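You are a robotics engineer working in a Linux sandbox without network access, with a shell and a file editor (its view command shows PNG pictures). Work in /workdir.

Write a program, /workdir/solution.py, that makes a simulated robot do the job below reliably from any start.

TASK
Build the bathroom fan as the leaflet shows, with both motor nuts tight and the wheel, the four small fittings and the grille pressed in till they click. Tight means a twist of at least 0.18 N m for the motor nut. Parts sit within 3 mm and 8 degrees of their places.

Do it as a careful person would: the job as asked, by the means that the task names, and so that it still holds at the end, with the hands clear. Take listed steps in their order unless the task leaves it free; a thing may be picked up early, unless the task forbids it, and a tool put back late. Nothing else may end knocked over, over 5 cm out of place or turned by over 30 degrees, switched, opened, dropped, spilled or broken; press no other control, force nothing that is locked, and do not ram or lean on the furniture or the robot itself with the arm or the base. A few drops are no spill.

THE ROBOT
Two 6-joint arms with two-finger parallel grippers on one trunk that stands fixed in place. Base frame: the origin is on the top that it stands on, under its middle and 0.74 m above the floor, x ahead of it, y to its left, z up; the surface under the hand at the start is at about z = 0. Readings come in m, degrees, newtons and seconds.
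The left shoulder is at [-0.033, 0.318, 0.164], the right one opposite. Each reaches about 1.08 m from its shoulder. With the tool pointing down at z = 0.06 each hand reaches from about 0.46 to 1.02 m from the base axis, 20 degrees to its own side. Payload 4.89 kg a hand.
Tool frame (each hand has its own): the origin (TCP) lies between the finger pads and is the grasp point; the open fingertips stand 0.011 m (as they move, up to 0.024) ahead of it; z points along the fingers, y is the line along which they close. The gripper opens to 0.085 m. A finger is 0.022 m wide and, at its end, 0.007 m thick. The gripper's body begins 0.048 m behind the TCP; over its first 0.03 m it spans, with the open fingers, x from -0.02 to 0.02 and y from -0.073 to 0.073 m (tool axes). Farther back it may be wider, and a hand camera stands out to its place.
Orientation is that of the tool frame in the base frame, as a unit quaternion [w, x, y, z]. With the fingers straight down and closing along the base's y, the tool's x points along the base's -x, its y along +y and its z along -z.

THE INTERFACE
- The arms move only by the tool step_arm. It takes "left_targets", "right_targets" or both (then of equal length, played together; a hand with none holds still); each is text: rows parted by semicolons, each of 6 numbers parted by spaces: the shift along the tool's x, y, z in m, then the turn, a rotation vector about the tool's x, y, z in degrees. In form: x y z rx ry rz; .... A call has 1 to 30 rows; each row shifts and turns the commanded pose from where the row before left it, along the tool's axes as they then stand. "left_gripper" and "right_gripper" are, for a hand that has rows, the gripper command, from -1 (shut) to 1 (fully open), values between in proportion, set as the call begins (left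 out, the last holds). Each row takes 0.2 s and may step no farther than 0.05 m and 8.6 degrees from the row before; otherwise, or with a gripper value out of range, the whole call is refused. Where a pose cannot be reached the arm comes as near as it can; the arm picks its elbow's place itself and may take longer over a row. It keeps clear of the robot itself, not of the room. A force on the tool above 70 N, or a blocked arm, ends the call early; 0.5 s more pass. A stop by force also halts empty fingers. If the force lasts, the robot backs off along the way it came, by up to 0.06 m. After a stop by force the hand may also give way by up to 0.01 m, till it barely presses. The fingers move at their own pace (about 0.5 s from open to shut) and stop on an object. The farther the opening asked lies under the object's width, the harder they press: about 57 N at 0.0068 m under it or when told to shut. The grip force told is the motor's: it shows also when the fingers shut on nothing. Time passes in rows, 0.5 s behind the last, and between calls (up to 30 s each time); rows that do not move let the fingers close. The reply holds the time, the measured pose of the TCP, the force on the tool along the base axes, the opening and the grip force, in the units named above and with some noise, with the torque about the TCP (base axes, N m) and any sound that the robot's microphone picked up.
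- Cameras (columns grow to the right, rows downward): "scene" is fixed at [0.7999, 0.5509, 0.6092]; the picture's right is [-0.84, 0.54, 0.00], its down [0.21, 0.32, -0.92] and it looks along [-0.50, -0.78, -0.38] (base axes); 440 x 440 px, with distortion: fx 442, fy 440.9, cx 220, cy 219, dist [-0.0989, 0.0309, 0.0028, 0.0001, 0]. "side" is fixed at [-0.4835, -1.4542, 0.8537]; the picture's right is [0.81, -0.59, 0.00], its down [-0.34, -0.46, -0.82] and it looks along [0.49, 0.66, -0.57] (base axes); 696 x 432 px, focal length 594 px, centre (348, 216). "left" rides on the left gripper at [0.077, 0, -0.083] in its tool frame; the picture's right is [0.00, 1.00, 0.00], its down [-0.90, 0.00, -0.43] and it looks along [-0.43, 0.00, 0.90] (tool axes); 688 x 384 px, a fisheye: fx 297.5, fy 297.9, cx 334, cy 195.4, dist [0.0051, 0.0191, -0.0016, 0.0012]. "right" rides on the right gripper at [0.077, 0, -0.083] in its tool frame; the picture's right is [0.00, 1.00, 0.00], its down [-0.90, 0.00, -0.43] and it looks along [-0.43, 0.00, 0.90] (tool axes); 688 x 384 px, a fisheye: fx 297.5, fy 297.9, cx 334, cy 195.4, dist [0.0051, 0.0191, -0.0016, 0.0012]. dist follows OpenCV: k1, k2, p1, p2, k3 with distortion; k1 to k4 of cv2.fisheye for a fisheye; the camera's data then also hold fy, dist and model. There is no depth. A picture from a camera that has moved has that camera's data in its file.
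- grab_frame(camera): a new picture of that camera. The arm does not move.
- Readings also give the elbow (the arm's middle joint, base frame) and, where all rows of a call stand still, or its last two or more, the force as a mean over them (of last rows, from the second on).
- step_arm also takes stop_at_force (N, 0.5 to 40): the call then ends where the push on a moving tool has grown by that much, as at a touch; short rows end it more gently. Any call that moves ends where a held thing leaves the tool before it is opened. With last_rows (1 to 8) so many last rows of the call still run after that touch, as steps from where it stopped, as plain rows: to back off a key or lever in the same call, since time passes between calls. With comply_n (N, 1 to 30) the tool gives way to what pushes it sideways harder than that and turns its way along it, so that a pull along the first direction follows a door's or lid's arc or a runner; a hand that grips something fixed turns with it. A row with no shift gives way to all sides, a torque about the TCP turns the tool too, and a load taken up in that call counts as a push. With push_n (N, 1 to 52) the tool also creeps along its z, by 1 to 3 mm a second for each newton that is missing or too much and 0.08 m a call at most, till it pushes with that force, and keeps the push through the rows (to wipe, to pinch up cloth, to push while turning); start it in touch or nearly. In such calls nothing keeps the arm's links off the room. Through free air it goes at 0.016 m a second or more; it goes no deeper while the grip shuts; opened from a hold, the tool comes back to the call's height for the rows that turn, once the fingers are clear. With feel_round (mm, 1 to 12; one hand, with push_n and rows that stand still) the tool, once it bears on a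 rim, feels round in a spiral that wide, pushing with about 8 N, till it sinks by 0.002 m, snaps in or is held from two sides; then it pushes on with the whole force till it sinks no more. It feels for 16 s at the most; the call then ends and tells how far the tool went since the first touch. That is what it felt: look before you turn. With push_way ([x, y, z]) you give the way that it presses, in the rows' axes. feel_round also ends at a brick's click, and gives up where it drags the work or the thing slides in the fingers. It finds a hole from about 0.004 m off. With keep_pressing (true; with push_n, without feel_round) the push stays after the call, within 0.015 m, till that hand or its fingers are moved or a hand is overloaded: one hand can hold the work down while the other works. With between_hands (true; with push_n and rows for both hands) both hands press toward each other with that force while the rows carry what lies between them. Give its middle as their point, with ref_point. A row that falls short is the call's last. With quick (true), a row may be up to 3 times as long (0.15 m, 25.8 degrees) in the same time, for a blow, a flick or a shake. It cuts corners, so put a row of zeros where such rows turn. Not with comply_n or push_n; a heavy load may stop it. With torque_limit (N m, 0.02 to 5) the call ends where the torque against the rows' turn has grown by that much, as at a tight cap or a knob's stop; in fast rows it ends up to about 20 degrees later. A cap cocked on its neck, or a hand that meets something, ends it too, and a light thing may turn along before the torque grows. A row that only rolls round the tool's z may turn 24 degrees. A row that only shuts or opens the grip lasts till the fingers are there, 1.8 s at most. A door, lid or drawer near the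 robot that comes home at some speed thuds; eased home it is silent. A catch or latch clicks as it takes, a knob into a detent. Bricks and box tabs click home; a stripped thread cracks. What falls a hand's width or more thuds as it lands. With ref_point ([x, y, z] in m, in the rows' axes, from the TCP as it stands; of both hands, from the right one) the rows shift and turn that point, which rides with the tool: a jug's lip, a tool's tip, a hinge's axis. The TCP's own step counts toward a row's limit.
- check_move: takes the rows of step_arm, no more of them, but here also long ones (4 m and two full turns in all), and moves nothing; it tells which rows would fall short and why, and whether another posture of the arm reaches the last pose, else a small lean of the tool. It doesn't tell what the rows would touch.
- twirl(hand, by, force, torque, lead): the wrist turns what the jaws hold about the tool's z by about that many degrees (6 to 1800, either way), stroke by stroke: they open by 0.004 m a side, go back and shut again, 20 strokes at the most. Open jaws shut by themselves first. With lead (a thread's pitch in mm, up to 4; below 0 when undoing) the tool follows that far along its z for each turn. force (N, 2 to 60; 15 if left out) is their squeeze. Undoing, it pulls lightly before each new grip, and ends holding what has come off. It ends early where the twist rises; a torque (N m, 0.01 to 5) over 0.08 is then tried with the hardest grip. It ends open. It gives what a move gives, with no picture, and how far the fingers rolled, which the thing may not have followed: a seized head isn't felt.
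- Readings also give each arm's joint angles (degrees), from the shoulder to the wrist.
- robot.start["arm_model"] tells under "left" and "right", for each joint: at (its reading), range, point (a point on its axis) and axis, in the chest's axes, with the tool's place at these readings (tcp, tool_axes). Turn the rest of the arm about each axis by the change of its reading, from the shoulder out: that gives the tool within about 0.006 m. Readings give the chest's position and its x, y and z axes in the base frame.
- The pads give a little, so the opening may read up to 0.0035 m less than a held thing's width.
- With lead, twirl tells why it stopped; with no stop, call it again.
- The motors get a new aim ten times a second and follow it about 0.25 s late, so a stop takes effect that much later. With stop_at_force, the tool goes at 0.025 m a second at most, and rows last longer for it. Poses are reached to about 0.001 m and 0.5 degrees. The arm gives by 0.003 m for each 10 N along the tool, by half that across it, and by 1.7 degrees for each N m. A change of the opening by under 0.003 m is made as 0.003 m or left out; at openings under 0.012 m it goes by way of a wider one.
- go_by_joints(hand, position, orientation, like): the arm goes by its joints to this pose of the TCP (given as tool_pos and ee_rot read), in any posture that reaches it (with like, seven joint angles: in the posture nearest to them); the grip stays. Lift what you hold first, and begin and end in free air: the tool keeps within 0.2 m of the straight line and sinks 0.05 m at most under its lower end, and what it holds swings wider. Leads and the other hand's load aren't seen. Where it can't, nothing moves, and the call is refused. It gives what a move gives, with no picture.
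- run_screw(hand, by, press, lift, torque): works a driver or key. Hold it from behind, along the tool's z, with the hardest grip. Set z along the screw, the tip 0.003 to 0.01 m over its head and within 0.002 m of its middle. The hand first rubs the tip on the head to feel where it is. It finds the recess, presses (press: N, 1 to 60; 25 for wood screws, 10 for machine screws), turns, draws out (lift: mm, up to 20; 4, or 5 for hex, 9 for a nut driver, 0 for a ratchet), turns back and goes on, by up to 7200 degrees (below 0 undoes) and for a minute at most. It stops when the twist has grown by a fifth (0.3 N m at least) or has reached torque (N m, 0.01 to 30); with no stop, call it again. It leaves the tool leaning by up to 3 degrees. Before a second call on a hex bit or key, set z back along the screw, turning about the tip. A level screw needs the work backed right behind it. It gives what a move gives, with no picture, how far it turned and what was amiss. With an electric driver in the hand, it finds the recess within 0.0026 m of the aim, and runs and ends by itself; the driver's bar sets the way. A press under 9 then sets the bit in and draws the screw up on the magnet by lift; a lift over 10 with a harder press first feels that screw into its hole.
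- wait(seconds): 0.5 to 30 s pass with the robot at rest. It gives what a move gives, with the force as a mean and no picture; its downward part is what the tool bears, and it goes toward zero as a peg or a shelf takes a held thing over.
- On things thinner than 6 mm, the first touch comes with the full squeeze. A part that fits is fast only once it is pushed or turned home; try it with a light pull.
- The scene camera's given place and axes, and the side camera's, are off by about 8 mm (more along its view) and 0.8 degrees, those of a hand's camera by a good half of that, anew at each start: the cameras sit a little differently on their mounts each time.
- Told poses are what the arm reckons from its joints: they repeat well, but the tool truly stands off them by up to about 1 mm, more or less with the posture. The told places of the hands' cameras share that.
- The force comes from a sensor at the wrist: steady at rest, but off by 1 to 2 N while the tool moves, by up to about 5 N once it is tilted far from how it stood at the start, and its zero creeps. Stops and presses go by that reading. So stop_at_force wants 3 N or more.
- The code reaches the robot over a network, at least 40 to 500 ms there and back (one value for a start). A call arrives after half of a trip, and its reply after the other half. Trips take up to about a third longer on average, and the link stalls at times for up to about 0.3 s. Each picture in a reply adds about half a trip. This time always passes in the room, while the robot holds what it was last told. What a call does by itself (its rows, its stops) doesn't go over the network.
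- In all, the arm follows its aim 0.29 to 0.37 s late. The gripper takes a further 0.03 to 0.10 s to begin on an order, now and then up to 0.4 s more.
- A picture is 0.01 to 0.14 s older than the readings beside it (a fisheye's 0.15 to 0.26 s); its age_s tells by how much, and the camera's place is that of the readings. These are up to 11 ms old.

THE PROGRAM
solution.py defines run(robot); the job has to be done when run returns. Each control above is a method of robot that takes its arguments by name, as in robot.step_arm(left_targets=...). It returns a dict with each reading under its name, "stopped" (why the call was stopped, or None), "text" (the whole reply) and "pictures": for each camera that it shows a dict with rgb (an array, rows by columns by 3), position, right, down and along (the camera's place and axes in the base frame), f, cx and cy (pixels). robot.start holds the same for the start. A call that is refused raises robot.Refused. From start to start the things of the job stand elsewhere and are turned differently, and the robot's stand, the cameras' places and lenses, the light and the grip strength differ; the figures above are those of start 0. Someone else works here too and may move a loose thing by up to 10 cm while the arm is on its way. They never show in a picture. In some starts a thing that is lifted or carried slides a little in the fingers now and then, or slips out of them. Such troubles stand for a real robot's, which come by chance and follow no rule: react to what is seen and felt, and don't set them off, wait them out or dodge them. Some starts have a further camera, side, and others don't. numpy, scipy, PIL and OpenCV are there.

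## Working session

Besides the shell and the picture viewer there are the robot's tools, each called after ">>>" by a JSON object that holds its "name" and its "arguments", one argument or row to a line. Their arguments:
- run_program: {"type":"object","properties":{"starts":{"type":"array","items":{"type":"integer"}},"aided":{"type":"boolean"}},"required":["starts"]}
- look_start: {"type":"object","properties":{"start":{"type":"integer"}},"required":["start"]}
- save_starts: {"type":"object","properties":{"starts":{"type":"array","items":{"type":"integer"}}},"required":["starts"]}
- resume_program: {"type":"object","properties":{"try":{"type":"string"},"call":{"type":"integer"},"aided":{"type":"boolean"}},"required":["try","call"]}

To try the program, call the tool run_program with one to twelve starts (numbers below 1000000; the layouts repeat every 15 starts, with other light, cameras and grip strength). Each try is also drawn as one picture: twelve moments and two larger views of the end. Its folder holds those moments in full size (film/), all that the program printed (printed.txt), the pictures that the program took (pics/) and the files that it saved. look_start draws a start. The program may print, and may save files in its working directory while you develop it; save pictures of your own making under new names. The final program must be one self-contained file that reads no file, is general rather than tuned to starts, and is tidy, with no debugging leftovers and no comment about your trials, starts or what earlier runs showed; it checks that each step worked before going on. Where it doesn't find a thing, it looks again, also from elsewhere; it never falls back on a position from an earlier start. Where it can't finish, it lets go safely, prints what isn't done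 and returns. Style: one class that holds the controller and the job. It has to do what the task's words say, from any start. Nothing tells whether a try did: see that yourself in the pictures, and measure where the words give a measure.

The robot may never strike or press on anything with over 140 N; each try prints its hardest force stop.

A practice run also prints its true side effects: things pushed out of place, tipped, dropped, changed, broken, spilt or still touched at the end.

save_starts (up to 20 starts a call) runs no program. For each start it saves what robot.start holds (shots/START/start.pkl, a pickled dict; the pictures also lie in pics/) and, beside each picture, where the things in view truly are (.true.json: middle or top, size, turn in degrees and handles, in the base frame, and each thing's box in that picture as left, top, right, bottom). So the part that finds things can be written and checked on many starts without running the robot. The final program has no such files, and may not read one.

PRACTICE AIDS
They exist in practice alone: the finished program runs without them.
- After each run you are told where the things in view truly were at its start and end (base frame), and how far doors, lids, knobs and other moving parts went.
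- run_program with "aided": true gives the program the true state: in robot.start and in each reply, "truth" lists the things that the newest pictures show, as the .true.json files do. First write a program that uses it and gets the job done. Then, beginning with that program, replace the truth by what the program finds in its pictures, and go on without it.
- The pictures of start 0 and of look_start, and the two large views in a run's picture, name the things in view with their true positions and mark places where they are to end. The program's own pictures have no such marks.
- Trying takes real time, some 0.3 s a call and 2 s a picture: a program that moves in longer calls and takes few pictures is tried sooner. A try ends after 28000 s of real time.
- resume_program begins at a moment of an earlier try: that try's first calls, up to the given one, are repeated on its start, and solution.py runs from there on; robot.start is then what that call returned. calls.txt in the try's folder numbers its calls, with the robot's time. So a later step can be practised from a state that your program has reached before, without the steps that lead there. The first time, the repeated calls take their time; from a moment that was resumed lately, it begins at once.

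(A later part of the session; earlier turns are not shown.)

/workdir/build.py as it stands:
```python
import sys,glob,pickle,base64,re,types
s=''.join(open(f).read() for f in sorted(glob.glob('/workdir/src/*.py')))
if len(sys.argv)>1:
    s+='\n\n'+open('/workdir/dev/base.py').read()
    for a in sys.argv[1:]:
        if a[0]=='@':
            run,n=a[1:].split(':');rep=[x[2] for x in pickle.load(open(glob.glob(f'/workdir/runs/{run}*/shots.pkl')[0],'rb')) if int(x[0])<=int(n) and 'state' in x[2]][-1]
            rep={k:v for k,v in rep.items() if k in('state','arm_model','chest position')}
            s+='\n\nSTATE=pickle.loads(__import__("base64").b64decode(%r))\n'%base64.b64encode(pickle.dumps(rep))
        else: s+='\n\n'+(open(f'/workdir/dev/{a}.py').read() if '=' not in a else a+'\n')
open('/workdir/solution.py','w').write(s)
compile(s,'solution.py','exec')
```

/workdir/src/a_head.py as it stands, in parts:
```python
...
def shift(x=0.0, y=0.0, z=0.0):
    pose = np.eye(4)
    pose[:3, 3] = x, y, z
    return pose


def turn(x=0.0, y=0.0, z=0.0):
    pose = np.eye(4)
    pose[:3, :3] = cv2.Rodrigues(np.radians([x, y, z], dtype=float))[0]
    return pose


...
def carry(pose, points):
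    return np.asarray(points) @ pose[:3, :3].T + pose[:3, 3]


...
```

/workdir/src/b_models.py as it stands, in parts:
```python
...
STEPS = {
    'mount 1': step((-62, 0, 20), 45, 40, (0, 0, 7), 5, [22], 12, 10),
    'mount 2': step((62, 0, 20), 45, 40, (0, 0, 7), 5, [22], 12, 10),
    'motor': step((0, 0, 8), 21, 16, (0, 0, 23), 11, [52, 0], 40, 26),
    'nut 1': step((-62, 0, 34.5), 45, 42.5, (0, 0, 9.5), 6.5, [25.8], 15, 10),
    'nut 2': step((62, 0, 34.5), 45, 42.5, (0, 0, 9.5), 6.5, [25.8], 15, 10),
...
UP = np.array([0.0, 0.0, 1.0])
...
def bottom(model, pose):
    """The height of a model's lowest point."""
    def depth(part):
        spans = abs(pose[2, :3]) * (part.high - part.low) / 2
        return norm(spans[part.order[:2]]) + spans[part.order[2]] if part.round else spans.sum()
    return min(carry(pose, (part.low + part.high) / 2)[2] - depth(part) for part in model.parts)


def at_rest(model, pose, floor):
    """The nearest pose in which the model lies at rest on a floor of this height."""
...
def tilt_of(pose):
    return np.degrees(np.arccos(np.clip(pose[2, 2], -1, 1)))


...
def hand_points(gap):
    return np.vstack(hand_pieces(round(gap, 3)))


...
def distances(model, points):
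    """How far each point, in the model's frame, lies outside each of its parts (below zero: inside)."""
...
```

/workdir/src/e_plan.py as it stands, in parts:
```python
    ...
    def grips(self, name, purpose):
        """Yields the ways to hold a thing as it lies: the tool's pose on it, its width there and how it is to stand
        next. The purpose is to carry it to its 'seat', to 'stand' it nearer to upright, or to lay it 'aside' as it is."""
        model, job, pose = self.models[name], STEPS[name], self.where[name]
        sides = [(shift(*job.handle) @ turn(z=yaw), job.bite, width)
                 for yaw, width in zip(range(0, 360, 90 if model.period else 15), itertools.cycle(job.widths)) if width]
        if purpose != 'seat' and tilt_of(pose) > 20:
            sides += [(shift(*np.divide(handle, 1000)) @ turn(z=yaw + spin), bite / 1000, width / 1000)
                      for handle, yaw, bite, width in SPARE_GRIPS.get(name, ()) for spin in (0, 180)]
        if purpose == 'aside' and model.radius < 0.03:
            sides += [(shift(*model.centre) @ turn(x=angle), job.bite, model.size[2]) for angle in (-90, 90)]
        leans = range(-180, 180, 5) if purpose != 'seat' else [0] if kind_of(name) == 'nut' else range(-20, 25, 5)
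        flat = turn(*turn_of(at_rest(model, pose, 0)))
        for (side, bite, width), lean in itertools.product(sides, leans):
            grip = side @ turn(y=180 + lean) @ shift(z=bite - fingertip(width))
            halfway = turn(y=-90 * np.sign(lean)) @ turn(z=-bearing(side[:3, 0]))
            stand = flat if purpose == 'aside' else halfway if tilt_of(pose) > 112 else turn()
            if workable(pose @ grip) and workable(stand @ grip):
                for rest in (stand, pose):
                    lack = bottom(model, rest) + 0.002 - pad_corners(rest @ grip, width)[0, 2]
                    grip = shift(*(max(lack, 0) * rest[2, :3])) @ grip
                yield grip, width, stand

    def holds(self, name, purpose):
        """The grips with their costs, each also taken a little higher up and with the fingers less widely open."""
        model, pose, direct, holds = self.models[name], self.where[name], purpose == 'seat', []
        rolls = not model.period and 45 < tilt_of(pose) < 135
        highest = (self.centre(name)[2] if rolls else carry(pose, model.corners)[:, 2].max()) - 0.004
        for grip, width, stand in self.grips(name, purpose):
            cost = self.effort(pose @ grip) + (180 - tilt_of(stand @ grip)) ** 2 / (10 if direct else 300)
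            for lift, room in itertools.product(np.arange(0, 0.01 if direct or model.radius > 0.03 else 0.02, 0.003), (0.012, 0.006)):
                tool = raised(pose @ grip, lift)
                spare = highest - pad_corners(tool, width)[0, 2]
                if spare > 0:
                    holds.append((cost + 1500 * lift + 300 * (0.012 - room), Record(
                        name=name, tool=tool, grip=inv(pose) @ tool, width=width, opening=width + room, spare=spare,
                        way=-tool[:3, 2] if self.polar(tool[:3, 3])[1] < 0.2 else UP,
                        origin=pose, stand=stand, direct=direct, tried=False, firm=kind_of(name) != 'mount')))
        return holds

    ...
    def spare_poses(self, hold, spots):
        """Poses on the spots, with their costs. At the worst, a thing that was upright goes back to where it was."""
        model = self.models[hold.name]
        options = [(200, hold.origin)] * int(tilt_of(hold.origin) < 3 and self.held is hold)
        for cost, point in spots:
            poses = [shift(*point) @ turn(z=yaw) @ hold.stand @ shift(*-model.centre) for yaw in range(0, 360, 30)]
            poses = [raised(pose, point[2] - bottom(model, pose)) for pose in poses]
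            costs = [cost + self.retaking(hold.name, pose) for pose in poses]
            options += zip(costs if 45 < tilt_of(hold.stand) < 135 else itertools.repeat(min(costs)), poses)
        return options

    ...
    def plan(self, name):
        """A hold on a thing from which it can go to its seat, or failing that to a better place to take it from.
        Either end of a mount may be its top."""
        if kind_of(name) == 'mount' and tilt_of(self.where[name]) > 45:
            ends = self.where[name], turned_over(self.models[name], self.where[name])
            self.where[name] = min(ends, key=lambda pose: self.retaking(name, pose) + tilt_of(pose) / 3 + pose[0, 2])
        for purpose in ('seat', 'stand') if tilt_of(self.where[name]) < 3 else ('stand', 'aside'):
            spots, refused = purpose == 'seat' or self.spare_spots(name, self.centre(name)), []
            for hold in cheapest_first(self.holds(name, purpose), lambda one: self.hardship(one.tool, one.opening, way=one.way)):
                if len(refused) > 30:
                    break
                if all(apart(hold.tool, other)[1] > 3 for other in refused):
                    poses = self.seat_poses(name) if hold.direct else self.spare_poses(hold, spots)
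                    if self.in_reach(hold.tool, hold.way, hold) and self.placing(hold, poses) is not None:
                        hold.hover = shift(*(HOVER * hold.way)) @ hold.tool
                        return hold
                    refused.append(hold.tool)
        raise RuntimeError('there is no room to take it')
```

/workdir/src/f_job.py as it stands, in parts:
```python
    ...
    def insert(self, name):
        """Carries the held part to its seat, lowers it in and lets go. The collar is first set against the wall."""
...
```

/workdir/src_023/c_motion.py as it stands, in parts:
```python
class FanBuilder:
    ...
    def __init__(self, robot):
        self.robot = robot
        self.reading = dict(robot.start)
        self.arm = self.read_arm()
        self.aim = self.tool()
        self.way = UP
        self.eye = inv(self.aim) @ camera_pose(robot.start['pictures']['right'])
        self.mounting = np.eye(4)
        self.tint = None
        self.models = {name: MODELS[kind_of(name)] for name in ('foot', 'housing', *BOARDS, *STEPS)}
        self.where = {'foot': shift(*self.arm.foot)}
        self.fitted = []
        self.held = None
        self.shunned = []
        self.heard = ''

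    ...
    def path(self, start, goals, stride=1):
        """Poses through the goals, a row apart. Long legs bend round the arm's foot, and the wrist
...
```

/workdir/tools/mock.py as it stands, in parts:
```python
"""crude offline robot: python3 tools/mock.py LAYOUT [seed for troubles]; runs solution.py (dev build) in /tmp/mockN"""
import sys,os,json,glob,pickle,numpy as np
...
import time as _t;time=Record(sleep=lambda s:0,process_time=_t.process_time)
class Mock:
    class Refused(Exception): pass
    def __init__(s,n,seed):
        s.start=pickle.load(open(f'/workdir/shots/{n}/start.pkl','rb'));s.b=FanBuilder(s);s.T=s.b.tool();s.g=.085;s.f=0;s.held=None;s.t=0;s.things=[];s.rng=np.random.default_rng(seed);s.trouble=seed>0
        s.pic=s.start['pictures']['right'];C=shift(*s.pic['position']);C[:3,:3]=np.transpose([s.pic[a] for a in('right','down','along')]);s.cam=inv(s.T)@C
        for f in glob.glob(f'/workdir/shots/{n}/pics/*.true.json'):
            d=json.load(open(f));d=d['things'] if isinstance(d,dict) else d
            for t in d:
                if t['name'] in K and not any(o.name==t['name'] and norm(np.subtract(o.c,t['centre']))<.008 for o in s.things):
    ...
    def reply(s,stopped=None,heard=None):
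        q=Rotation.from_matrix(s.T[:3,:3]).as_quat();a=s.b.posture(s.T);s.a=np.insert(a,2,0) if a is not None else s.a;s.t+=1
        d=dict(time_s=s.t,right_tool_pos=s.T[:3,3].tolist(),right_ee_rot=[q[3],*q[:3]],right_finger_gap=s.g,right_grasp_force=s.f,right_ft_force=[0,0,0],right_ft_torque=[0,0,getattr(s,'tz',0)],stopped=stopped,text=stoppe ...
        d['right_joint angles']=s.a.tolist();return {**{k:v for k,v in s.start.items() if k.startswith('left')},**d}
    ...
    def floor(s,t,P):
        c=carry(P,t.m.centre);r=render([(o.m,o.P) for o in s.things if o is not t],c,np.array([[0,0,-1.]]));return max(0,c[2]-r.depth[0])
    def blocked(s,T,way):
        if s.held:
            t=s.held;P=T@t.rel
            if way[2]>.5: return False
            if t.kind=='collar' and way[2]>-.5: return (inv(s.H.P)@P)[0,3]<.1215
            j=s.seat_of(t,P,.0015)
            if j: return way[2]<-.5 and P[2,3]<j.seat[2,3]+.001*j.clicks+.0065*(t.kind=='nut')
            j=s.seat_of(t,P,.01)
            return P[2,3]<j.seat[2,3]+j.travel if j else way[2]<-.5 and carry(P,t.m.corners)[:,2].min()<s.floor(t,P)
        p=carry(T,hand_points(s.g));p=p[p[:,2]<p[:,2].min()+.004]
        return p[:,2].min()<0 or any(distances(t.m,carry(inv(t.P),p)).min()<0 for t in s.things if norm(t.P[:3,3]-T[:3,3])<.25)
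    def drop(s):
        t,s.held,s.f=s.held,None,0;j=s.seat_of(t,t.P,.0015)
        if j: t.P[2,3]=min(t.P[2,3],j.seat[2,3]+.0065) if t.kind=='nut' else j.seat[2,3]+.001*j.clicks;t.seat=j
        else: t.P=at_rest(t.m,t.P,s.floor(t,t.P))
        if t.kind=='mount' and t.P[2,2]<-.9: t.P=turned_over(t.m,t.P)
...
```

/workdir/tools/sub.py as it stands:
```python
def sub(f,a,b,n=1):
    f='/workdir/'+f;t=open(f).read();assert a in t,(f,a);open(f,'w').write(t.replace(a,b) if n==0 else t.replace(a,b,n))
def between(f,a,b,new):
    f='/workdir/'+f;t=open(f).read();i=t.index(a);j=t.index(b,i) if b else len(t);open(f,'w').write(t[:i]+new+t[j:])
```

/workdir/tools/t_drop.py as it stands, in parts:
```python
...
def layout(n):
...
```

```bash
cd /workdir && cat tools/slips.py; python3 tools/slips.py 2>&1 | tail -30 | cut -c1-200; grep ^ok /tmp/d2.log | cut -c1-140 | head -30
```

```text
import glob,re,numpy as np
for d in sorted(glob.glob('/workdir/runs/02[2-9]_*')):
    L=open(d+'/log.txt').read().split('\n');name=None;n=0;out=[];ns=0
    for i,l in enumerate(L):
        if l.startswith('====='): name=l[6:].split(' cpu')[0]
        if "{'stop_at_force': 12}" in l:
            n+=1;t0=float(re.search(r' t(\d+)',l)[1]);p0=np.array(re.search(r'\} \[([^]]*)\]',l)[1].split(),float)
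        if 'left the tool' in l and 'TROUBLE' in L[i+1]:
            t=float(re.search(r' t(\d+)',l)[1]);p=np.array(re.search(r' \[([^]]*)\] yaw',l)[1].split(),float)
            nx=[x for x in L[i:i+60] if 'sought' in x or 'seated' in x]
            out.append('   %s lift#%d dt %.0f dxy %.0f dz %.0f | %s'%(name,n,t-t0,np.hypot(*(p-p0)[:2]),(p-p0)[2],nx[0][-75:] if nx else ''))
        m=re.search(r'slid \[([^]]*)\]',l)
        if m and abs(float(m[1].split()[2]))>2.5: ns+=1
    print(d[14:],'lifts',n,'slides',ns);[print(o) for o in out]
022_start3 lifts 16 slides 0
   grille lift#16 dt 21 dxy 308 dz 90 |    >> grille sought 0.3781 
022_start4 lifts 17 slides 1
   motor lift#3 dt 2 dxy 1 dz 111 | [321.6 -855.3 38.0] tilt 0 yaw 88.0 | err [-1.4 -0.3 -0.0] tilt 0 yaw -91.0
   grille lift#17 dt 25 dxy 291 dz 89 | 1.3 -591.5 19.5] tilt 0 yaw 167.4 | err [-54.7 -9.5 -72.5] tilt 0 yaw 168.0
022_start5 lifts 6 slides 1
022_start6 lifts 16 slides 0
   grille lift#16 dt 25 dxy 307 dz 89 |    >> grille sought 0.267 
022_start7 lifts 16 slides 0
022_start9 lifts 6 slides 0
023_start1 lifts 32 slides 0
   nut 2 lift#20 dt 1 dxy 1 dz 114 | 71.0 -119.0 7.6] tilt 180 yaw 90.0 | err [28.0 -22.0 -8.4] tilt 0 yaw -86.0
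   capacitor lift#30 dt 3 dxy 149 dz 108 | 353.3 -898.0 24.5] tilt 0 yaw 180.0 | err [0.3 -0.0 -0.5] tilt 0 yaw -115.0
   collar lift#32 dt 4 dxy 236 dz 109 | 457.3 -742.0 30.3] tilt 101 yaw 93.7 | err [0.3 0.0 -0.7] tilt 101 yaw 92.0
023_start10 lifts 15 slides 0
023_start11 lifts 13 slides 1
   collar lift#13 dt 5 dxy 269 dz 108 |    >> collar sought 0.3073 
023_start12 lifts 17 slides 1
023_start14 lifts 15 slides 0
   wheel lift#7 dt 2 dxy 0 dz 109 |  [434.2 -824.7 19.0] tilt 0 yaw -180.0 | err [0.2 1.3 0.0] tilt 0 yaw -91.0
023_start17 lifts 18 slides 2
   capacitor lift#14 dt 2 dxy 1 dz 109 |  [293.9 -933.2 24.5] tilt 0 yaw 180.0 | err [-1.1 0.8 -0.5] tilt 0 yaw 79.0
   grille lift#17 dt 1 dxy 0 dz 107 | [382.1 -298.5 22.5] tilt 0 yaw 89.9 | err [-1.9 -0.5 -0.5] tilt 0 yaw -90.0
023_start19 lifts 18 slides 0
023_start21 lifts 16 slides 0
023_start22 lifts 10 slides 0
023_start5 lifts 17 slides 1
   wheel lift#8 dt 1 dxy 0 dz 109 |  [436.3 -819.8 19.0] tilt 0 yaw 180.0 | err [-0.7 0.2 0.0] tilt 0 yaw -90.0
023_start8 lifts 16 slides 0
023_start9 lifts 17 slides 0
ok | nut 1 L14 out [-262 138] z12 tilt 90 r0.17 ['90/w15/l20', '90/w26/l50', '0/w26/l0'] 4s
ok | gland L13 out [-21 -184] z6 tilt 90 r0.40 ['90/w24/l35', '0/w24/l0'] 1s
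ok | receptacle L1 out [115 -102] z0 tilt 90 r0.38 ['90/w24/l15', '90/w24/l50', '0/w24/l0'] 4s
ok | capacitor L5 out [-165 296] z6 tilt 0 r0.59 ['0/w25/l0'] 0s
ok | mount 1 L5 out [234 -75] z0 tilt 0 r0.13 ['0/w22/l50', '0/w22/l0'] 8s
ok | nut 1 L12 out [-1 -157] z12 tilt 90 r0.19 ['90/w15/l50', '90/w26/l50', '0/w26/l0'] 7s
ok | gland L0 out [383 -251] z0 tilt 0 r0.55 ['0/w24/l0'] 0s
ok | receptacle L3 out [-162 -166] z6 tilt 180 r0.44 ['180/w20/l50', '90/w20/l50', '0/w24/l0'] 2s
ok | sensor L13 out [54 -294] z6 tilt 0 r0.53 ['0/w36/l0'] 0s
ok | nut 1 L1 out [-166 -48] z0 tilt 90 r0.23 ['90/w26/l25', '90/w26/l50', '0/w26/l0'] 4s
ok | gland L6 out [6 309] z12 tilt 180 r0.48 ['180/w24/l50', '90/w24/l50', '0/w24/l0'] 3s
ok | receptacle L9 out [-121 -55] z0 tilt 90 r0.44 ['90/w30/l10', '90/w24/l50', '0/w24/l0'] 3s
ok | mount 1 L14 out [-191 16] z0 tilt 0 r0.12 ['0/w22/l30', '0/w22/l0'] 11s
ok | nut 1 L10 out [-200 157] z0 tilt 90 r0.13 ['90/w15/l40', '90/w26/l50', '0/w26/l0'] 6s
ok | nut 2 L11 out [212 84] z6 tilt 90 r0.17 ['90/w26/l52', '0/w26/l0'] 2s
ok | sensor L2 out [321 2] z6 tilt 0 r0.57 ['0/w36/l0'] 0s
ok | capacitor L13 out [67 -223] z6 tilt 90 r0.49 ['90/w25/l40', '0/w25/l0'] 1s
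ok | mount 1 L12 out [7 -286] z0 tilt 0 r0.17 ['0/w22/l25', '0/w22/l0'] 7s
ok | nut 1 L5 out [255 -85] z0 tilt 180 r0.12 ['180/w26/l50', '90/w26/l52', '0/w26/l0'] 4s
ok | nut 2 L13 out [-111 173] z6 tilt 0 r0.20 ['0/w26/l15', '0/w26/l0'] 3s
ok | gland L4 out [101 225] z0 tilt 180 r0.37 ['180/w24/l50', '90/w24/l50', '0/w24/l0'] 3s
ok | receptacle L12 out [69 189] z6 tilt 90 r0.43 ['90/w20/l5', '90/w20/l40', '0/w24/l0'] 3s
ok | sensor L2 out [419 -70] z6 tilt 180 r0.62 ['180/w36/l40', '90/w36/l40', '0/w36/l0'] 3s
ok | capacitor L14 out [261 -194] z6 tilt 0 r0.59 ['0/w25/l0'] 0s
ok | nut 1 L4 out [163 -125] z0 tilt 90 r0.11 ['90/w15/l45', '90/w26/l50', '0/w26/l0'] 6s
ok | gland L4 out [143 177] z0 tilt 0 r0.31 ['0/w24/l0'] 0s
ok | sensor L7 out [287 -66] z6 tilt 0 r0.53 ['0/w36/l0'] 0s
```

```bash
cd /workdir && export OMP_NUM_THREADS=1 && cat > /tmp/g1.py <<'E'
import sys;sys.argv=['',1,0];exec(open('/workdir/tools/t_drop.py').read())
for name,k in (('collar',3),('collar',1),('collar',2),('motor',2),('motor',1)):
    b=layout(0);m=b.models[name]
    for n in STEPS: b.where.pop(n)
    P=at_rest(m,shift(.36,-.88,.03)@turn(z=20)@m.rests[k]@shift(*-m.centre),.006);b.where[name]=P
    for purpose in ('stand','aside'):
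        out={}
        for g,w,st in b.grips(name,purpose):
            T=P@g;pts=carry(T,hand_points(w+.012));own=min(distances(m,carry(inv(P),pts+UP*bk)).min() for bk in (0,.012,.03,.06))
            ax=min(distances(m,carry(inv(P),pts-T[:3,2]*bk)).min() for bk in (0,.012,.03,.06))
            out.setdefault(round(w*1000),[]).append('%.0f:%.1f/%.1f/%.0f'%(180-tilt_of(T),own*1000,ax*1000,1000*pts[:,2].min()-6))
        for w in out: print(name,k,purpose,w,len(out[w]),out[w][:len(out[w])//2][::2][:9])
E
python3 /tmp/g1.py
```

```text
collar 3 stand 42 6 ['41:3.5/5.9/40', '32:3.5/5.9/44']
collar 3 aside 42 42 ['41:3.5/5.9/40', '32:3.5/5.9/44', '23:3.5/5.9/47', '16:3.5/5.9/50', '12:3.5/5.9/52', '16:3.5/5.9/50', '23:3.5/5.9/47', '32:3.5/5.9/44', '41:3.5/5.9/40']
collar 1 stand 8 6 ['50:-1.4/-1.4/2', '60:-1.2/-1.2/2']
collar 1 stand 68 6 ['50:-2.0/-1.9/11', '60:-1.9/-1.9/10']
collar 1 aside 8 42 ['40:-2.0/-2.1/2', '30:-2.0/-2.0/2', '20:-1.9/-1.9/2', '10:-2.0/-2.0/4', '0:-1.5/-1.5/6', '10:-2.0/-1.1/4', '20:-1.9/-1.5/2', '30:-1.6/-1.5/2', '40:-1.5/-1.5/2']
collar 1 aside 68 42 ['40:-1.9/-1.9/13', '30:-1.9/-1.9/14', '20:-2.0/-2.0/16', '10:-1.9/-1.9/18', '0:-1.6/-1.6/20', '10:-1.9/-1.9/18', '20:-2.0/-2.0/16', '30:-1.9/-1.9/14', '40:-1.9/-1.9/13']
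collar 2 stand 8 6 ['40:-1.5/-1.5/16', '30:-1.5/-1.5/16']
collar 2 stand 68 6 ['40:6.0/6.0/17', '30:6.0/6.0/18']
collar 2 aside 8 42 ['40:-1.5/-1.5/16', '30:-1.5/-1.5/16', '20:-1.5/-1.5/17', '10:-1.1/-1.1/19', '0:0.0/0.0/21', '10:-1.5/-1.5/19', '20:-1.6/-1.7/17', '30:-1.6/-1.7/16', '40:-1.7/-1.7/16']
collar 2 aside 68 42 ['40:6.0/6.0/17', '30:6.0/6.0/18', '20:6.0/6.0/20', '10:6.0/6.0/22', '0:6.0/6.0/24', '10:6.0/6.0/22', '20:6.0/6.0/20', '30:6.0/6.0/18', '40:6.0/6.0/17']
motor 2 stand 56 26 ['38:-0.6/-0.5/15', '28:-1.0/-1.0/17', '18:-0.7/-0.8/19', '8:-0.9/-0.9/21', '2:-0.9/-0.9/22', '12:-1.0/-1.0/20', '22:-1.0/-1.0/18']
motor 2 aside 56 41 ['52:-0.8/-0.6/13', '62:-0.9/-0.9/11', '33:-0.9/-0.3/16', '23:-1.0/-1.0/18', '13:-0.7/-0.7/20', '3:-0.8/-0.8/22', '7:-1.0/-1.0/21', '17:-1.0/-1.0/19', '27:-0.9/-0.9/17']
motor 1 stand 56 6 ['40:3.0/3.0/21', '30:1.4/1.4/23']
motor 1 aside 56 42 ['40:3.0/3.0/21', '30:1.4/1.4/23', '20:0.2/0.2/25', '10:-0.8/-0.8/26', '0:-0.5/-0.5/28', '10:-1.0/-1.0/26', '20:-0.7/-0.8/25', '30:-0.9/-0.9/23', '40:-0.9/-0.9/21']
```

```bash
cd /workdir && export OMP_NUM_THREADS=1 && python3 - <<'E'
import sys;sys.path.insert(0,'/workdir/tools')
from sub import *
between('src/b_models.py',"SPARE_GRIPS = ","BOARDS = (",'''SPARE_GRIPS = {'collar': [((2, 0, 37.5), 0, 3, 68), ((0, 0, 37.5), 90, -20, 42), ((6, 0, 85), 0, 2, 8)],
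               'motor': [((0, 0, 36), 90, 0, 56), ((0, 0, 10), 90, 0, 56)]}
''')
E
(timeout 280 python3 tools/t_drop.py 1 90 collar > /tmp/d1.log 2>&1 &); timeout 280 python3 tools/t_drop.py 2 60 motor > /tmp/d2.log 2>&1; sleep 20; for f in /tmp/d1.log /tmp/d2.log; do grep -c ^ok $f; grep -v ^ok $f | cut -c1-150 | head -20; grep ^ok $f | grep -v 'tilt 0' | head -12| cut -c1-150; done
```

```text
86
FAIL there is no room to take it | collar L13 out [160 -65] z0 tilt 90 r0.48 [] 9s
FAIL there is no room to take it | collar L6 out [-115 175] z6 tilt 90 r0.51 [] 2s
ok | collar L7 out [166 9] z12 tilt 90 r0.47 ['90/w68/l50', '0/w8/l0'] 1s
ok | collar L4 out [-90 265] z6 tilt 90 r0.52 ['90/w42/l51', '0/w8/l10'] 1s
ok | collar L2 out [318 77] z6 tilt 90 r0.61 ['90/w68/l40', '0/w8/l0'] 1s
ok | collar L11 out [-307 -86] z6 tilt 90 r0.58 ['90/w8/l50', '0/w8/l0'] 1s
ok | collar L8 out [-278 -87] z6 tilt 90 r0.61 ['90/w42/l37', '0/w8/l0'] 1s
ok | collar L4 out [-110 266] z6 tilt 90 r0.54 ['90/w68/l40', '0/w8/l10'] 1s
ok | collar L14 out [273 -140] z6 tilt 90 r0.59 ['90/w8/l25', '90/w8/l50', '0/w8/l0'] 2s
ok | collar L0 out [310 22] z6 tilt 90 r0.56 ['90/w8/l40', '0/w8/l0'] 1s
ok | collar L2 out [268 82] z6 tilt 90 r0.57 ['90/w8/l25', '90/w8/l50', '0/w8/l0'] 2s
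ok | collar L9 out [-209 -67] z6 tilt 90 r0.50 ['90/w42/l37', '0/w8/l0'] 1s
ok | collar L7 out [203 33] z6 tilt 90 r0.51 ['90/w42/l41', '0/w8/l0'] 1s
ok | collar L4 out [-62 274] z6 tilt 90 r0.51 ['90/w8/l50', '0/w8/l10'] 1s
54
FAIL there is no room to take it | motor L10 out [19 -133] z0 tilt 0 r0.38 [] 2s
FAIL there is no room to take it | motor L5 IN [-7 52] z3 tilt 0 r0.36 [] 5s
FAIL there is no room to take it | motor L2 out [137 -11] z0 tilt 0 r0.41 [] 3s
FAIL there is no room to take it | motor L4 out [-37 128] z0 tilt 0 r0.39 [] 3s
FAIL there is no room to take it | motor L9 out [-143 31] z0 tilt 0 r0.38 [] 2s
FAIL there is no room to take it | motor L14 out [134 -103] z12 tilt 0 r0.45 [] 2s
ok | motor L11 out [-238 -33] z6 tilt 90 r0.49 ['90/w56/l40', '0/w52/l0'] 1s
ok | motor L12 out [55 293] z6 tilt 90 r0.54 ['90/w56/l40', '0/w52/l0'] 1s
ok | motor L9 out [-164 -7] z12 tilt 90 r0.42 ['90/w56/l0', '90/w56/l50', '0/w52/l0'] 2s
ok | motor L3 out [-88 -229] z6 tilt 90 r0.51 ['90/w56/l50', '0/w52/l0'] 1s
ok | motor L12 out [40 248] z6 tilt 128 r0.50 ['128/w56/l18', '90/w56/l50', '0/w52/l0'] 1s
ok | motor L0 out [194 -28] z12 tilt 90 r0.44 ['90/w56/l50', '0/w52/l0'] 1s
ok | motor L5 out [-70 207] z6 tilt 90 r0.47 ['90/w56/l40', '0/w52/l0'] 1s
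ok | motor L1 out [214 -50] z6 tilt 90 r0.49 ['90/w56/l50', '0/w52/l0'] 1s
ok | motor L7 out [197 -44] z6 tilt 90 r0.46 ['90/w56/l50', '0/w52/l0'] 1s
ok | motor L12 out [61 262] z6 tilt 128 r0.50 ['128/w56/l18', '90/w56/l50', '0/w52/l0'] 1s
ok | motor L6 out [-77 249] z6 tilt 128 r0.51 ['128/w56/l18', '90/w56/l50', '0/w52/l0'] 1s
ok | motor L6 out [-95 228] z6 tilt 90 r0.51 ['90/w56/l50', '0/w52/l0'] 1s
```

```bash
cd /workdir && export OMP_NUM_THREADS=1 && python3 - <<'E'
import sys;sys.path.insert(0,'/workdir/tools')
from sub import *
sub('src/e_plan.py',"if purpose != 'seat' and tilt_of(pose) > 20:","if purpose != 'seat':")
sub('tools/mock.py',"        s.tz=0\n","""        s.tz=0
        if s.held and s.held.kind in MOVE and norm((s.T-s.H.P)[:2,3])>.2:
            MOVE.remove(s.held.kind);c=s.H.P[:3,3].copy();d=np.array([s.rng.uniform(-.05,.06),s.rng.uniform(-.025,.025),0]);M=shift(*(c+d))@turn(z=s.rng.uniform(-12,12))@shift(*-c);print('MOCK housing moved',d.round(3))
            for t in s.things:
                if t is s.H or t.seat: t.P=M@t.P
        if s.held and s.held.kind in SLIP and norm((s.T-s.H.P)[:2,3])<.3 and s.T[2,3]>.12:
            t=s.held;k=SLIP.pop(t.kind);print('MOCK slip',t.kind,t.P[:3,3].round(3));t.P=t.P@shift(*t.m.centre)@t.m.rests[k]@shift(*-t.m.centre);s.drop();s.g=s.cmd;return s.reply('a held thing left the tool')
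""")
sub('tools/mock.py',"class Mock:","MOVE=os.environ.get('MOVE','').split();SLIP=eval(os.environ.get('SLIP','{}'))\nclass Mock:")
sub('tools/mock.py',"carry(P,t.m.corners)[:,2].min()<s.floor(t,P)","bottom(t.m,P)<s.floor(t,P)")
E
python3 build.py j && (MOVE="motor gland grille" timeout 570 python3 tools/mock.py 3 > /tmp/m3.log 2>&1 &) ; sleep 2; SLIP="{'collar':3,'motor':2}" timeout 570 python3 tools/mock.py 11 > /tmp/m11.log 2>&1; sleep 5; cat /tmp/m3.log /tmp/m11.log
```

```text
MOCK slip motor [ 0.325 -0.855  0.122]
motor: it has left the fingers
MOCK slip collar [ 0.312 -0.458  0.122]
collar: it has left the fingers
collar: there is no room to take it
collar: there is no room to take it
collar: there is no room to take it
collar: there is no room to take it
collar: there is no room to take it
collar: there is no room to take it
collar: there is no room to take it
collar: there is no room to take it
collar: there is no room to take it
Not done: collar, grille
```

```bash
cd /workdir && sleep 60; cat /tmp/m3.log; grep -E '>>|=====' runs/mock11/log.txt | tail -42 | head -14 | cut -c1-160; echo; grep -E 'TROUBLE|=====|housing' runs/mock3/log.txt | tail -50| cut -c1-150; pgrep -af mock
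```

```text
   >> housing 0.9891 [312.0 -581.0 41.0] tilt 0 yaw 90.1 | err [0.0 0.0 0.0] tilt 0 yaw 90
   >> foot 0 [60.1 -420.1 115.0] tilt 0 yaw 0.0
   >> housing 0 [312.0 -581.0 41.0] tilt 0 yaw 90.1 | err [0.0 0.0 0.0] tilt 0 yaw 90
   >> board 1 0 [349.6 -299.6 6.0] tilt 0 yaw 90.0 | err [-0.4 0.4 0.0] tilt 0 yaw -90
   >> board 2 0 [350.0 -890.1 6.0] tilt 0 yaw 90.1 | err [0.0 -0.1 0.0] tilt 0 yaw -90
   >> collar 0 [311.5 -458.1 37.6] tilt 90 yaw 90.1 | err [-0.2 0.1 0.0] tilt 90 yaw 90
   >> grille 0 [383.1 -299.7 22.5] tilt 0 yaw 90.1 | err [0.1 0.3 -0.5] tilt 0 yaw -90
   >> collar sought 1.027 [311.7 -458.1 37.6] tilt 90 yaw 90.1 | err [-0.0 0.1 0.0] tilt 90 yaw 90
   >> collar seated 0.2192 [313.5 -463.5 52.0] tilt 0 yaw 89.8 | err [1.8 -5.3 14.4] tilt 90 yaw 90
   >> collar TROUBLE there is no room to take it 0 
   >> collar sought 1.032 [311.7 -458.1 37.6] tilt 90 yaw 90.1 | err [-0.0 0.1 0.0] tilt 90 yaw 90
   >> collar seated 0.2559 [314.2 -463.1 46.9] tilt 0 yaw 88.3 | err [2.5 -4.9 9.3] tilt 90 yaw 90
   >> collar TROUBLE there is no room to take it 0 
   >> collar sought 1.033 [311.7 -458.1 37.6] tilt 90 yaw 90.0 | err [-0.0 0.1 0.0] tilt 90 yaw 90

===== nut 2 cpu 55
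   >> housing 0.9854 [344.1 -616.5 41.0] tilt 0 yaw 14.8 | err [0.0 -0.2 0.0] tilt 0 yaw 15
   >> housing 0.9904 [344.1 -616.4 41.0] tilt 0 yaw 14.8 | err [0.0 -0.1 0.0] tilt 0 yaw 15
===== wheel cpu 66
   >> housing 0.9938 [344.1 -616.3 41.0] tilt 0 yaw 14.8 | err [-0.0 -0.0 0.0] tilt 0 yaw 15
   >> housing 0.9869 [344.1 -616.3 41.0] tilt 0 yaw 14.8 | err [0.0 -0.0 0.0] tilt 0 yaw 15
===== gland cpu 69
   >> housing 0.08747 [342.5 -616.8 41.0] tilt 0 yaw 15.0 | err [34.2 -6.1 0.0] tilt 0 yaw 7
   >> housing 0.1064 [342.0 -615.5 41.0] tilt 0 yaw 18.2 | err [33.7 -4.8 0.0] tilt 0 yaw 7
   >> gland TROUBLE the housing has moved 0 
   >> housing 0.1142 [344.4 -615.7 41.0] tilt 0 yaw 15.6 | err [36.1 -5.0 0.0] tilt 0 yaw 7
   >> housing 0.1354 [345.0 -610.4 41.0] tilt 0 yaw 13.2 | err [36.7 0.3 0.0] tilt 0 yaw 7
   >> housing 0.9887 [308.3 -610.7 41.0] tilt 0 yaw 6.9 | err [-0.0 0.0 0.0] tilt 0 yaw 7
   >> housing 0.9846 [308.2 -610.8 41.0] tilt 0 yaw 6.9 | err [-0.1 -0.1 0.0] tilt 0 yaw 7
   >> housing 0.9968 [308.2 -610.9 41.0] tilt 0 yaw 6.9 | err [-0.1 -0.2 0.0] tilt 0 yaw 7
===== receptacle cpu 86
   >> housing 0.9813 [308.2 -610.6 41.0] tilt 0 yaw 6.9 | err [-0.1 0.1 0.0] tilt 0 yaw 7
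   >> housing 0.9931 [308.2 -610.6 41.0] tilt 0 yaw 7.0 | err [-0.1 0.1 0.0] tilt 0 yaw 7
===== sensor cpu 89
   >> housing 0.9919 [308.4 -610.8 41.0] tilt 0 yaw 6.9 | err [0.1 -0.1 0.0] tilt 0 yaw 7
   >> housing 0.9829 [308.5 -610.7 41.0] tilt 0 yaw 7.0 | err [0.2 -0.0 0.0] tilt 0 yaw 7
===== capacitor cpu 99
   >> housing 0.9848 [308.4 -610.5 41.0] tilt 0 yaw 7.0 | err [0.1 0.2 0.0] tilt 0 yaw 7
   >> housing 0.9926 [308.4 -610.5 41.0] tilt 0 yaw 6.9 | err [0.1 0.2 0.0] tilt 0 yaw 7
===== collar cpu 106
   >> housing 1 [308.3 -610.9 41.0] tilt 0 yaw 6.9 | err [-0.0 -0.2 0.0] tilt 0 yaw 7
   >> housing 1 [308.3 -610.9 41.0] tilt 0 yaw 7.0 | err [-0.0 -0.2 0.0] tilt 0 yaw 7
===== grille cpu 108
   >> housing 0.9873 [308.3 -610.7 41.0] tilt 0 yaw 6.9 | err [0.0 -0.0 0.0] tilt 0 yaw 7
   >> grille TROUBLE it has not gone home 0 
   >> grille TROUBLE it has not gone home 0 
   >> grille TROUBLE it has not gone home 0 
   >> housing 0.02173 [309.1 -612.5 41.0] tilt 0 yaw 6.7 | err [39.8 -19.7 0.0] tilt 0 yaw 17
   >> housing 0.07348 [319.9 -595.1 41.0] tilt 0 yaw 9.1 | err [50.6 -2.3 0.0] tilt 0 yaw 17
   >> housing 0.02204 [308.8 -612.8 41.0] tilt 0 yaw 6.5 | err [39.5 -20.0 0.0] tilt 0 yaw 17
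   >> housing 0.08192 [319.8 -594.4 41.0] tilt 0 yaw 8.4 | err [50.5 -1.6 0.0] tilt 0 yaw 17
   >> housing 0.02184 [309.0 -612.5 41.0] tilt 0 yaw 6.7 | err [39.7 -19.7 0.0] tilt 0 yaw 17
   >> housing 0.07333 [319.9 -595.0 41.0] tilt 0 yaw 9.0 | err [50.6 -2.2 0.0] tilt 0 yaw 17
   >> housing 0.02117 [309.1 -612.5 41.0] tilt 0 yaw 6.7 | err [39.8 -19.7 0.0] tilt 0 yaw 17
   >> housing 0.07259 [319.7 -595.0 41.0] tilt 0 yaw 9.0 | err [50.4 -2.2 0.0] tilt 0 yaw 17
   >> housing 0.02165 [308.7 -612.8 41.0] tilt 0 yaw 6.5 | err [39.4 -20.0 0.0] tilt 0 yaw 17
   >> housing 0.0707 [319.6 -595.7 41.0] tilt 0 yaw 9.6 | err [50.3 -2.9 0.0] tilt 0 yaw 17
   >> housing 0.02004 [308.8 -612.8 41.0] tilt 0 yaw 6.5 | err [39.5 -20.0 0.0] tilt 0 yaw 17
   >> housing 0.07344 [320.0 -595.1 41.0] tilt 0 yaw 9.1 | err [50.7 -2.3 0.0] tilt 0 yaw 17
   >> housing 0 [308.3 -610.7 41.0] tilt 0 yaw 6.9 | err [39.0 -17.9 0.0] tilt 0 yaw 17
   >> grille TROUBLE it has not gone home 0 
   >> grille TROUBLE it has not gone home 0 
   >> grille TROUBLE it has not gone home 0 
   >> housing 0.02143 [308.9 -612.8 41.0] tilt 0 yaw 6.5 | err [39.6 -20.0 0.0] tilt 0 yaw 17
   >> housing 0.07958 [319.9 -594.7 41.0] tilt 0 yaw 8.7 | err [50.6 -1.9 0.0] tilt 0 yaw 17
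10313 timeout 570 python3 tools/mock.py 3
```

```bash
cd /workdir && export OMP_NUM_THREADS=1 && pkill -f tools/mock.py; python3 - <<'E'
import sys;sys.path.insert(0,'/workdir/tools')
from sub import *
f='src/e_plan.py'
sub(f,'''        for purpose in ('seat', 'stand') if tilt_of(self.where[name]) < 3 else ('stand', 'aside'):
''','''        upright = tilt_of(self.where[name]) < 3
        if upright:
            self.homes.setdefault(name, self.where[name])
        for purpose in ['seat'] * (upright or name in BIG_PARTS) + ['stand'] + ['aside'] * (not upright):
''')
sub(f,'''"""Poses on the spots, with their costs. At the worst, a thing that was upright goes back to where it was."""
        model = self.models[hold.name]
        options = [(200, hold.origin)] * int(tilt_of(hold.origin) < 3 and self.held is hold)
''','''"""Poses on the spots, with their costs. At the worst, a thing in the hand goes back to where it first stood."""
        model, options = self.models[hold.name], []
        if self.held is hold and hold.name in self.homes and tilt_of(hold.stand) < 3:
            options.append((200, self.homes[hold.name]))
''')
sub(f,"if purpose == 'aside' and model.radius < 0.03:","if purpose == 'aside' and name not in BIG_PARTS:")
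sub(f,"0.01 if direct or model.radius > 0.03 else 0.02","0.01 if direct or name in BIG_PARTS else 0.02")
sub(f,"upright = tilt_of(self.where[name]) < 3","upright = bool(tilt_of(self.where[name]) < 3)")
sub('src/b_models.py',"BOARDS = (","BIG_PARTS = ('motor', 'wheel', 'collar', 'grille')\nBOARDS = (")
sub('src/c_motion.py',"        self.fitted = []\n","        self.homes = {}\n        self.fitted = []\n")
E
python3 build.py j && (timeout 500 python3 tools/mock.py 7 3 > /tmp/m3.log 2>&1 &) ; sleep 2; SLIP="{'collar':1,'receptacle':1}" timeout 500 python3 tools/mock.py 1 > /tmp/m11.log 2>&1; sleep 45; cat /tmp/m3.log /tmp/m11.log; pgrep -af mock.py
```

```text
MOCK slip receptacle [ 0.272 -0.827  0.132]
receptacle: it has left the fingers
MOCK slip collar [ 0.372 -0.735  0.122]
collar: it has left the fingers
The fan is built.
10473 timeout 500 python3 tools/mock.py 7 3
```

```bash
cd /workdir && sleep 45; cat /tmp/m3.log; grep -E 'TROUBLE|=====' runs/mock7/log.txt | cut -c1-120
```

```text
nut 1: it does not sit in the fingers as it should
nut 1: it does not sit in the fingers as it should
nut 1: it does not sit in the fingers as it should
nut 1: it does not sit in the fingers as it should
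nut 1: it does not sit in the fingers as it should
MOCK slip nut [ 0.303 -0.201  0.122]
nut 2: it has left the fingers
MOCK slip receptacle [ 0.24  -0.792  0.131]
receptacle: it has left the fingers
MOCK slip grille [ 0.404 -0.432  0.122]
grille: it has left the fingers
The fan is built.
===== mount 1 cpu 24
===== mount 2 cpu 27
===== motor cpu 30
===== nut 1 cpu 33
   >> nut 1 TROUBLE it does not sit in the fingers as it should 0 
   >> nut 1 TROUBLE it does not sit in the fingers as it should 0 
   >> nut 1 TROUBLE it does not sit in the fingers as it should 0 
   >> nut 1 TROUBLE it does not sit in the fingers as it should 0 
   >> nut 1 TROUBLE it does not sit in the fingers as it should 0 
===== nut 2 cpu 198
   >> nut 2 TROUBLE it has left the fingers 0 
===== wheel cpu 219
===== gland cpu 221
===== receptacle cpu 224
   >> receptacle TROUBLE it has left the fingers 0 
===== sensor cpu 237
===== capacitor cpu 240
===== collar cpu 246
===== grille cpu 248
   >> grille TROUBLE it has left the fingers 0 
```

```bash
cd /workdir && awk '/===== nut 1/,/===== nut 2/' runs/mock7/log.txt | grep -vE ' check| pic' | cut -c1-170 | head -40
```

```text
===== nut 1 cpu 33
107 t57 R x14 {'right_gripper': -0.111} [198.4 -268.4 91.4] yaw -79.7 z[-0.10 -0.19 -0.98] F [0.0 0.0 0.0] Tz 0.00 g 37.8/0 
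   >> nut 1 0.5353 [190.1 -278.0 12.2] tilt 90 yaw -166.7 | err [0.1 0.0 2.2] tilt 30 yaw 24
110 t58 R x2  [204.4 -257.4 149.0] yaw -79.7 z[-0.10 -0.19 -0.98] F [0.0 0.0 0.0] Tz 0.00 g 37.8/0 
111 t59 R x30 {'right_gripper': 1.0} [253.4 -226.6 147.3] yaw -214.5 z[-0.14 0.10 -0.98] F [0.0 0.0 0.0] Tz 0.00 g 85.0/0 
112 t60 R x3 {'right_gripper': 1.0} [198.6 -282.1 147.3] yaw -206.7 z[-0.16 0.08 -0.98] F [0.0 0.0 0.0] Tz 0.00 g 85.0/0 
   >> nut 1 0.9756 [190.0 -277.9 10.2] tilt 30 yaw 24.3 | err [-0.0 0.1 0.2] tilt 30 yaw 24
116 t61 R x14 {'right_gripper': -0.111} [197.3 -266.9 90.6] yaw -258.8 z[-0.09 -0.21 -0.97] F [0.0 0.0 0.0] Tz 0.00 g 37.8/0 
   >> nut 1 0.9759 [190.0 -278.0 10.1] tilt 30 yaw 24.3 | err [-0.0 0.0 0.1] tilt 30 yaw 24
120 t62 R x1 {'right_gripper': -0.111} [197.3 -267.0 90.5] yaw -258.7 z[-0.09 -0.21 -0.97] F [0.0 0.0 0.0] Tz 0.00 g 37.8/0 
121 t63 R x2 {'stop_at_force': 6} [192.9 -277.3 41.8] yaw -258.7 z[-0.09 -0.21 -0.97] F [0.0 0.0 0.0] Tz 0.00 g 37.8/0 
122 t64 R x1 {'right_gripper': -0.581} [192.9 -277.3 41.8] yaw -258.7 z[-0.09 -0.21 -0.97] F [0.0 0.0 0.0] Tz 0.00 g 17.8/0 
124 t65 R x1 {'right_gripper': -0.111} [192.9 -277.3 41.8] yaw -258.7 z[-0.09 -0.21 -0.97] F [0.0 0.0 0.0] Tz 0.00 g 37.8/0 
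   >> nut 1 TROUBLE it does not sit in the fingers as it should 0 
125 t66 R x3 {'stop_at_force': 15} [202.7 -254.2 150.1] yaw -258.7 z[-0.09 -0.21 -0.97] F [0.0 0.0 0.0] Tz 0.00 g 37.8/0 
127 t67 R x7 {'right_gripper': 1.0} [216.7 -173.8 145.7] yaw 77.0 z[-0.17 -0.75 -0.64] F [0.0 0.0 0.0] Tz 0.00 g 85.0/0 
130 t68 R x20 {'right_gripper': 1.0} [168.3 -261.4 147.3] yaw -33.0 z[0.15 -0.09 -0.98] F [0.0 0.0 0.0] Tz 0.00 g 85.0/0 
   >> nut 1 sought 0.9726 [189.8 -277.8 10.4] tilt 31 yaw 24.2 | err [-0.2 0.2 0.4] tilt 30 yaw 24
   >> nut 1 seated -0.3633 [365.7 -529.5 44.7] tilt 0 yaw -88.1 | err [133.7 -135.5 30.7] tilt 0 yaw -90
134 t69 R x11 {'right_gripper': -0.111} [197.4 -267.4 90.9] yaw -78.8 z[-0.09 -0.20 -0.98] F [0.0 0.0 0.0] Tz 0.00 g 37.8/0 
   >> nut 1 0.5518 [190.1 -277.7 12.2] tilt 90 yaw -167.0 | err [0.1 0.3 2.2] tilt 30 yaw 24
137 t70 R x2  [203.0 -255.6 149.1] yaw -78.8 z[-0.09 -0.20 -0.98] F [0.0 0.0 0.0] Tz 0.00 g 37.8/0 
138 t71 R x30 {'right_gripper': 1.0} [253.1 -226.0 147.3] yaw -214.7 z[-0.14 0.10 -0.98] F [0.0 0.0 0.0] Tz 0.00 g 85.0/0 
139 t72 R x3 {'right_gripper': 1.0} [198.1 -282.0 147.3] yaw -207.0 z[-0.15 0.08 -0.98] F [0.0 0.0 0.0] Tz 0.00 g 85.0/0 
   >> nut 1 0.9749 [190.0 -277.9 10.2] tilt 30 yaw 23.7 | err [-0.0 0.1 0.2] tilt 30 yaw 24
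143 t73 R x30 {'right_gripper': -0.111} [215.9 -241.4 149.0] yaw -63.8 z[-0.03 -0.22 -0.98] F [0.0 0.0 0.0] Tz 0.00 g 37.8/0 
144 t74 R x5 {'right_gripper': -0.111} [197.5 -267.0 90.6] yaw -79.3 z[-0.09 -0.21 -0.97] F [0.0 0.0 0.0] Tz 0.00 g 37.8/0 
   >> nut 1 0.9763 [190.0 -277.9 10.2] tilt 30 yaw 23.9 | err [-0.0 0.1 0.2] tilt 30 yaw 24
148 t75 R x1 {'right_gripper': -0.111} [197.4 -267.0 90.6] yaw -79.1 z[-0.09 -0.21 -0.97] F [0.0 0.0 0.0] Tz 0.00 g 37.8/0 
149 t76 R x2 {'stop_at_force': 6} [192.9 -277.3 41.9] yaw -79.1 z[-0.09 -0.21 -0.97] F [0.0 0.0 0.0] Tz 0.00 g 37.8/0 
150 t77 R x1 {'right_gripper': -0.581} [192.9 -277.3 41.9] yaw -79.1 z[-0.09 -0.21 -0.97] F [0.0 0.0 0.0] Tz 0.00 g 17.8/0 
152 t78 R x1 {'right_gripper': -0.111} [192.9 -277.3 41.9] yaw -79.1 z[-0.09 -0.21 -0.97] F [0.0 0.0 0.0] Tz 0.00 g 37.8/0 
   >> nut 1 TROUBLE it does not sit in the fingers as it should 0 
153 t79 R x3 {'stop_at_force': 15} [202.9 -254.7 149.1] yaw -79.1 z[-0.09 -0.21 -0.97] F [0.0 0.0 0.0] Tz 0.00 g 37.8/0 
155 t80 R x25 {'right_gripper': 1.0} [216.7 -173.7 145.7] yaw 77.0 z[-0.17 -0.75 -0.64] F [0.0 0.0 0.0] Tz 0.00 g 85.0/0 
158 t81 R x20 {'right_gripper': 1.0} [168.3 -261.4 147.3] yaw -33.0 z[0.15 -0.09 -0.98] F [0.0 0.0 0.0] Tz 0.00 g 85.0/0 
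   >> nut 1 sought 0.9732 [189.8 -277.9 10.4] tilt 30 yaw 24.1 | err [-0.2 0.1 0.4] tilt 30 yaw 24
   >> nut 1 seated -0.3633 [365.7 -529.5 44.7] tilt 0 yaw -88.1 | err [133.7 -135.5 30.7] tilt 0 yaw -90
162 t82 R x11 {'right_gripper': -0.111} [197.2 -267.0 90.8] yaw -78.9 z[-0.09 -0.21 -0.97] F [0.0 0.0 0.0] Tz 0.00 g 37.8/0 
   >> nut 1 0.507 [189.9 -277.5 12.2] tilt 90 yaw -167.7 | err [-0.1 0.5 2.2] tilt 30 yaw 24
```

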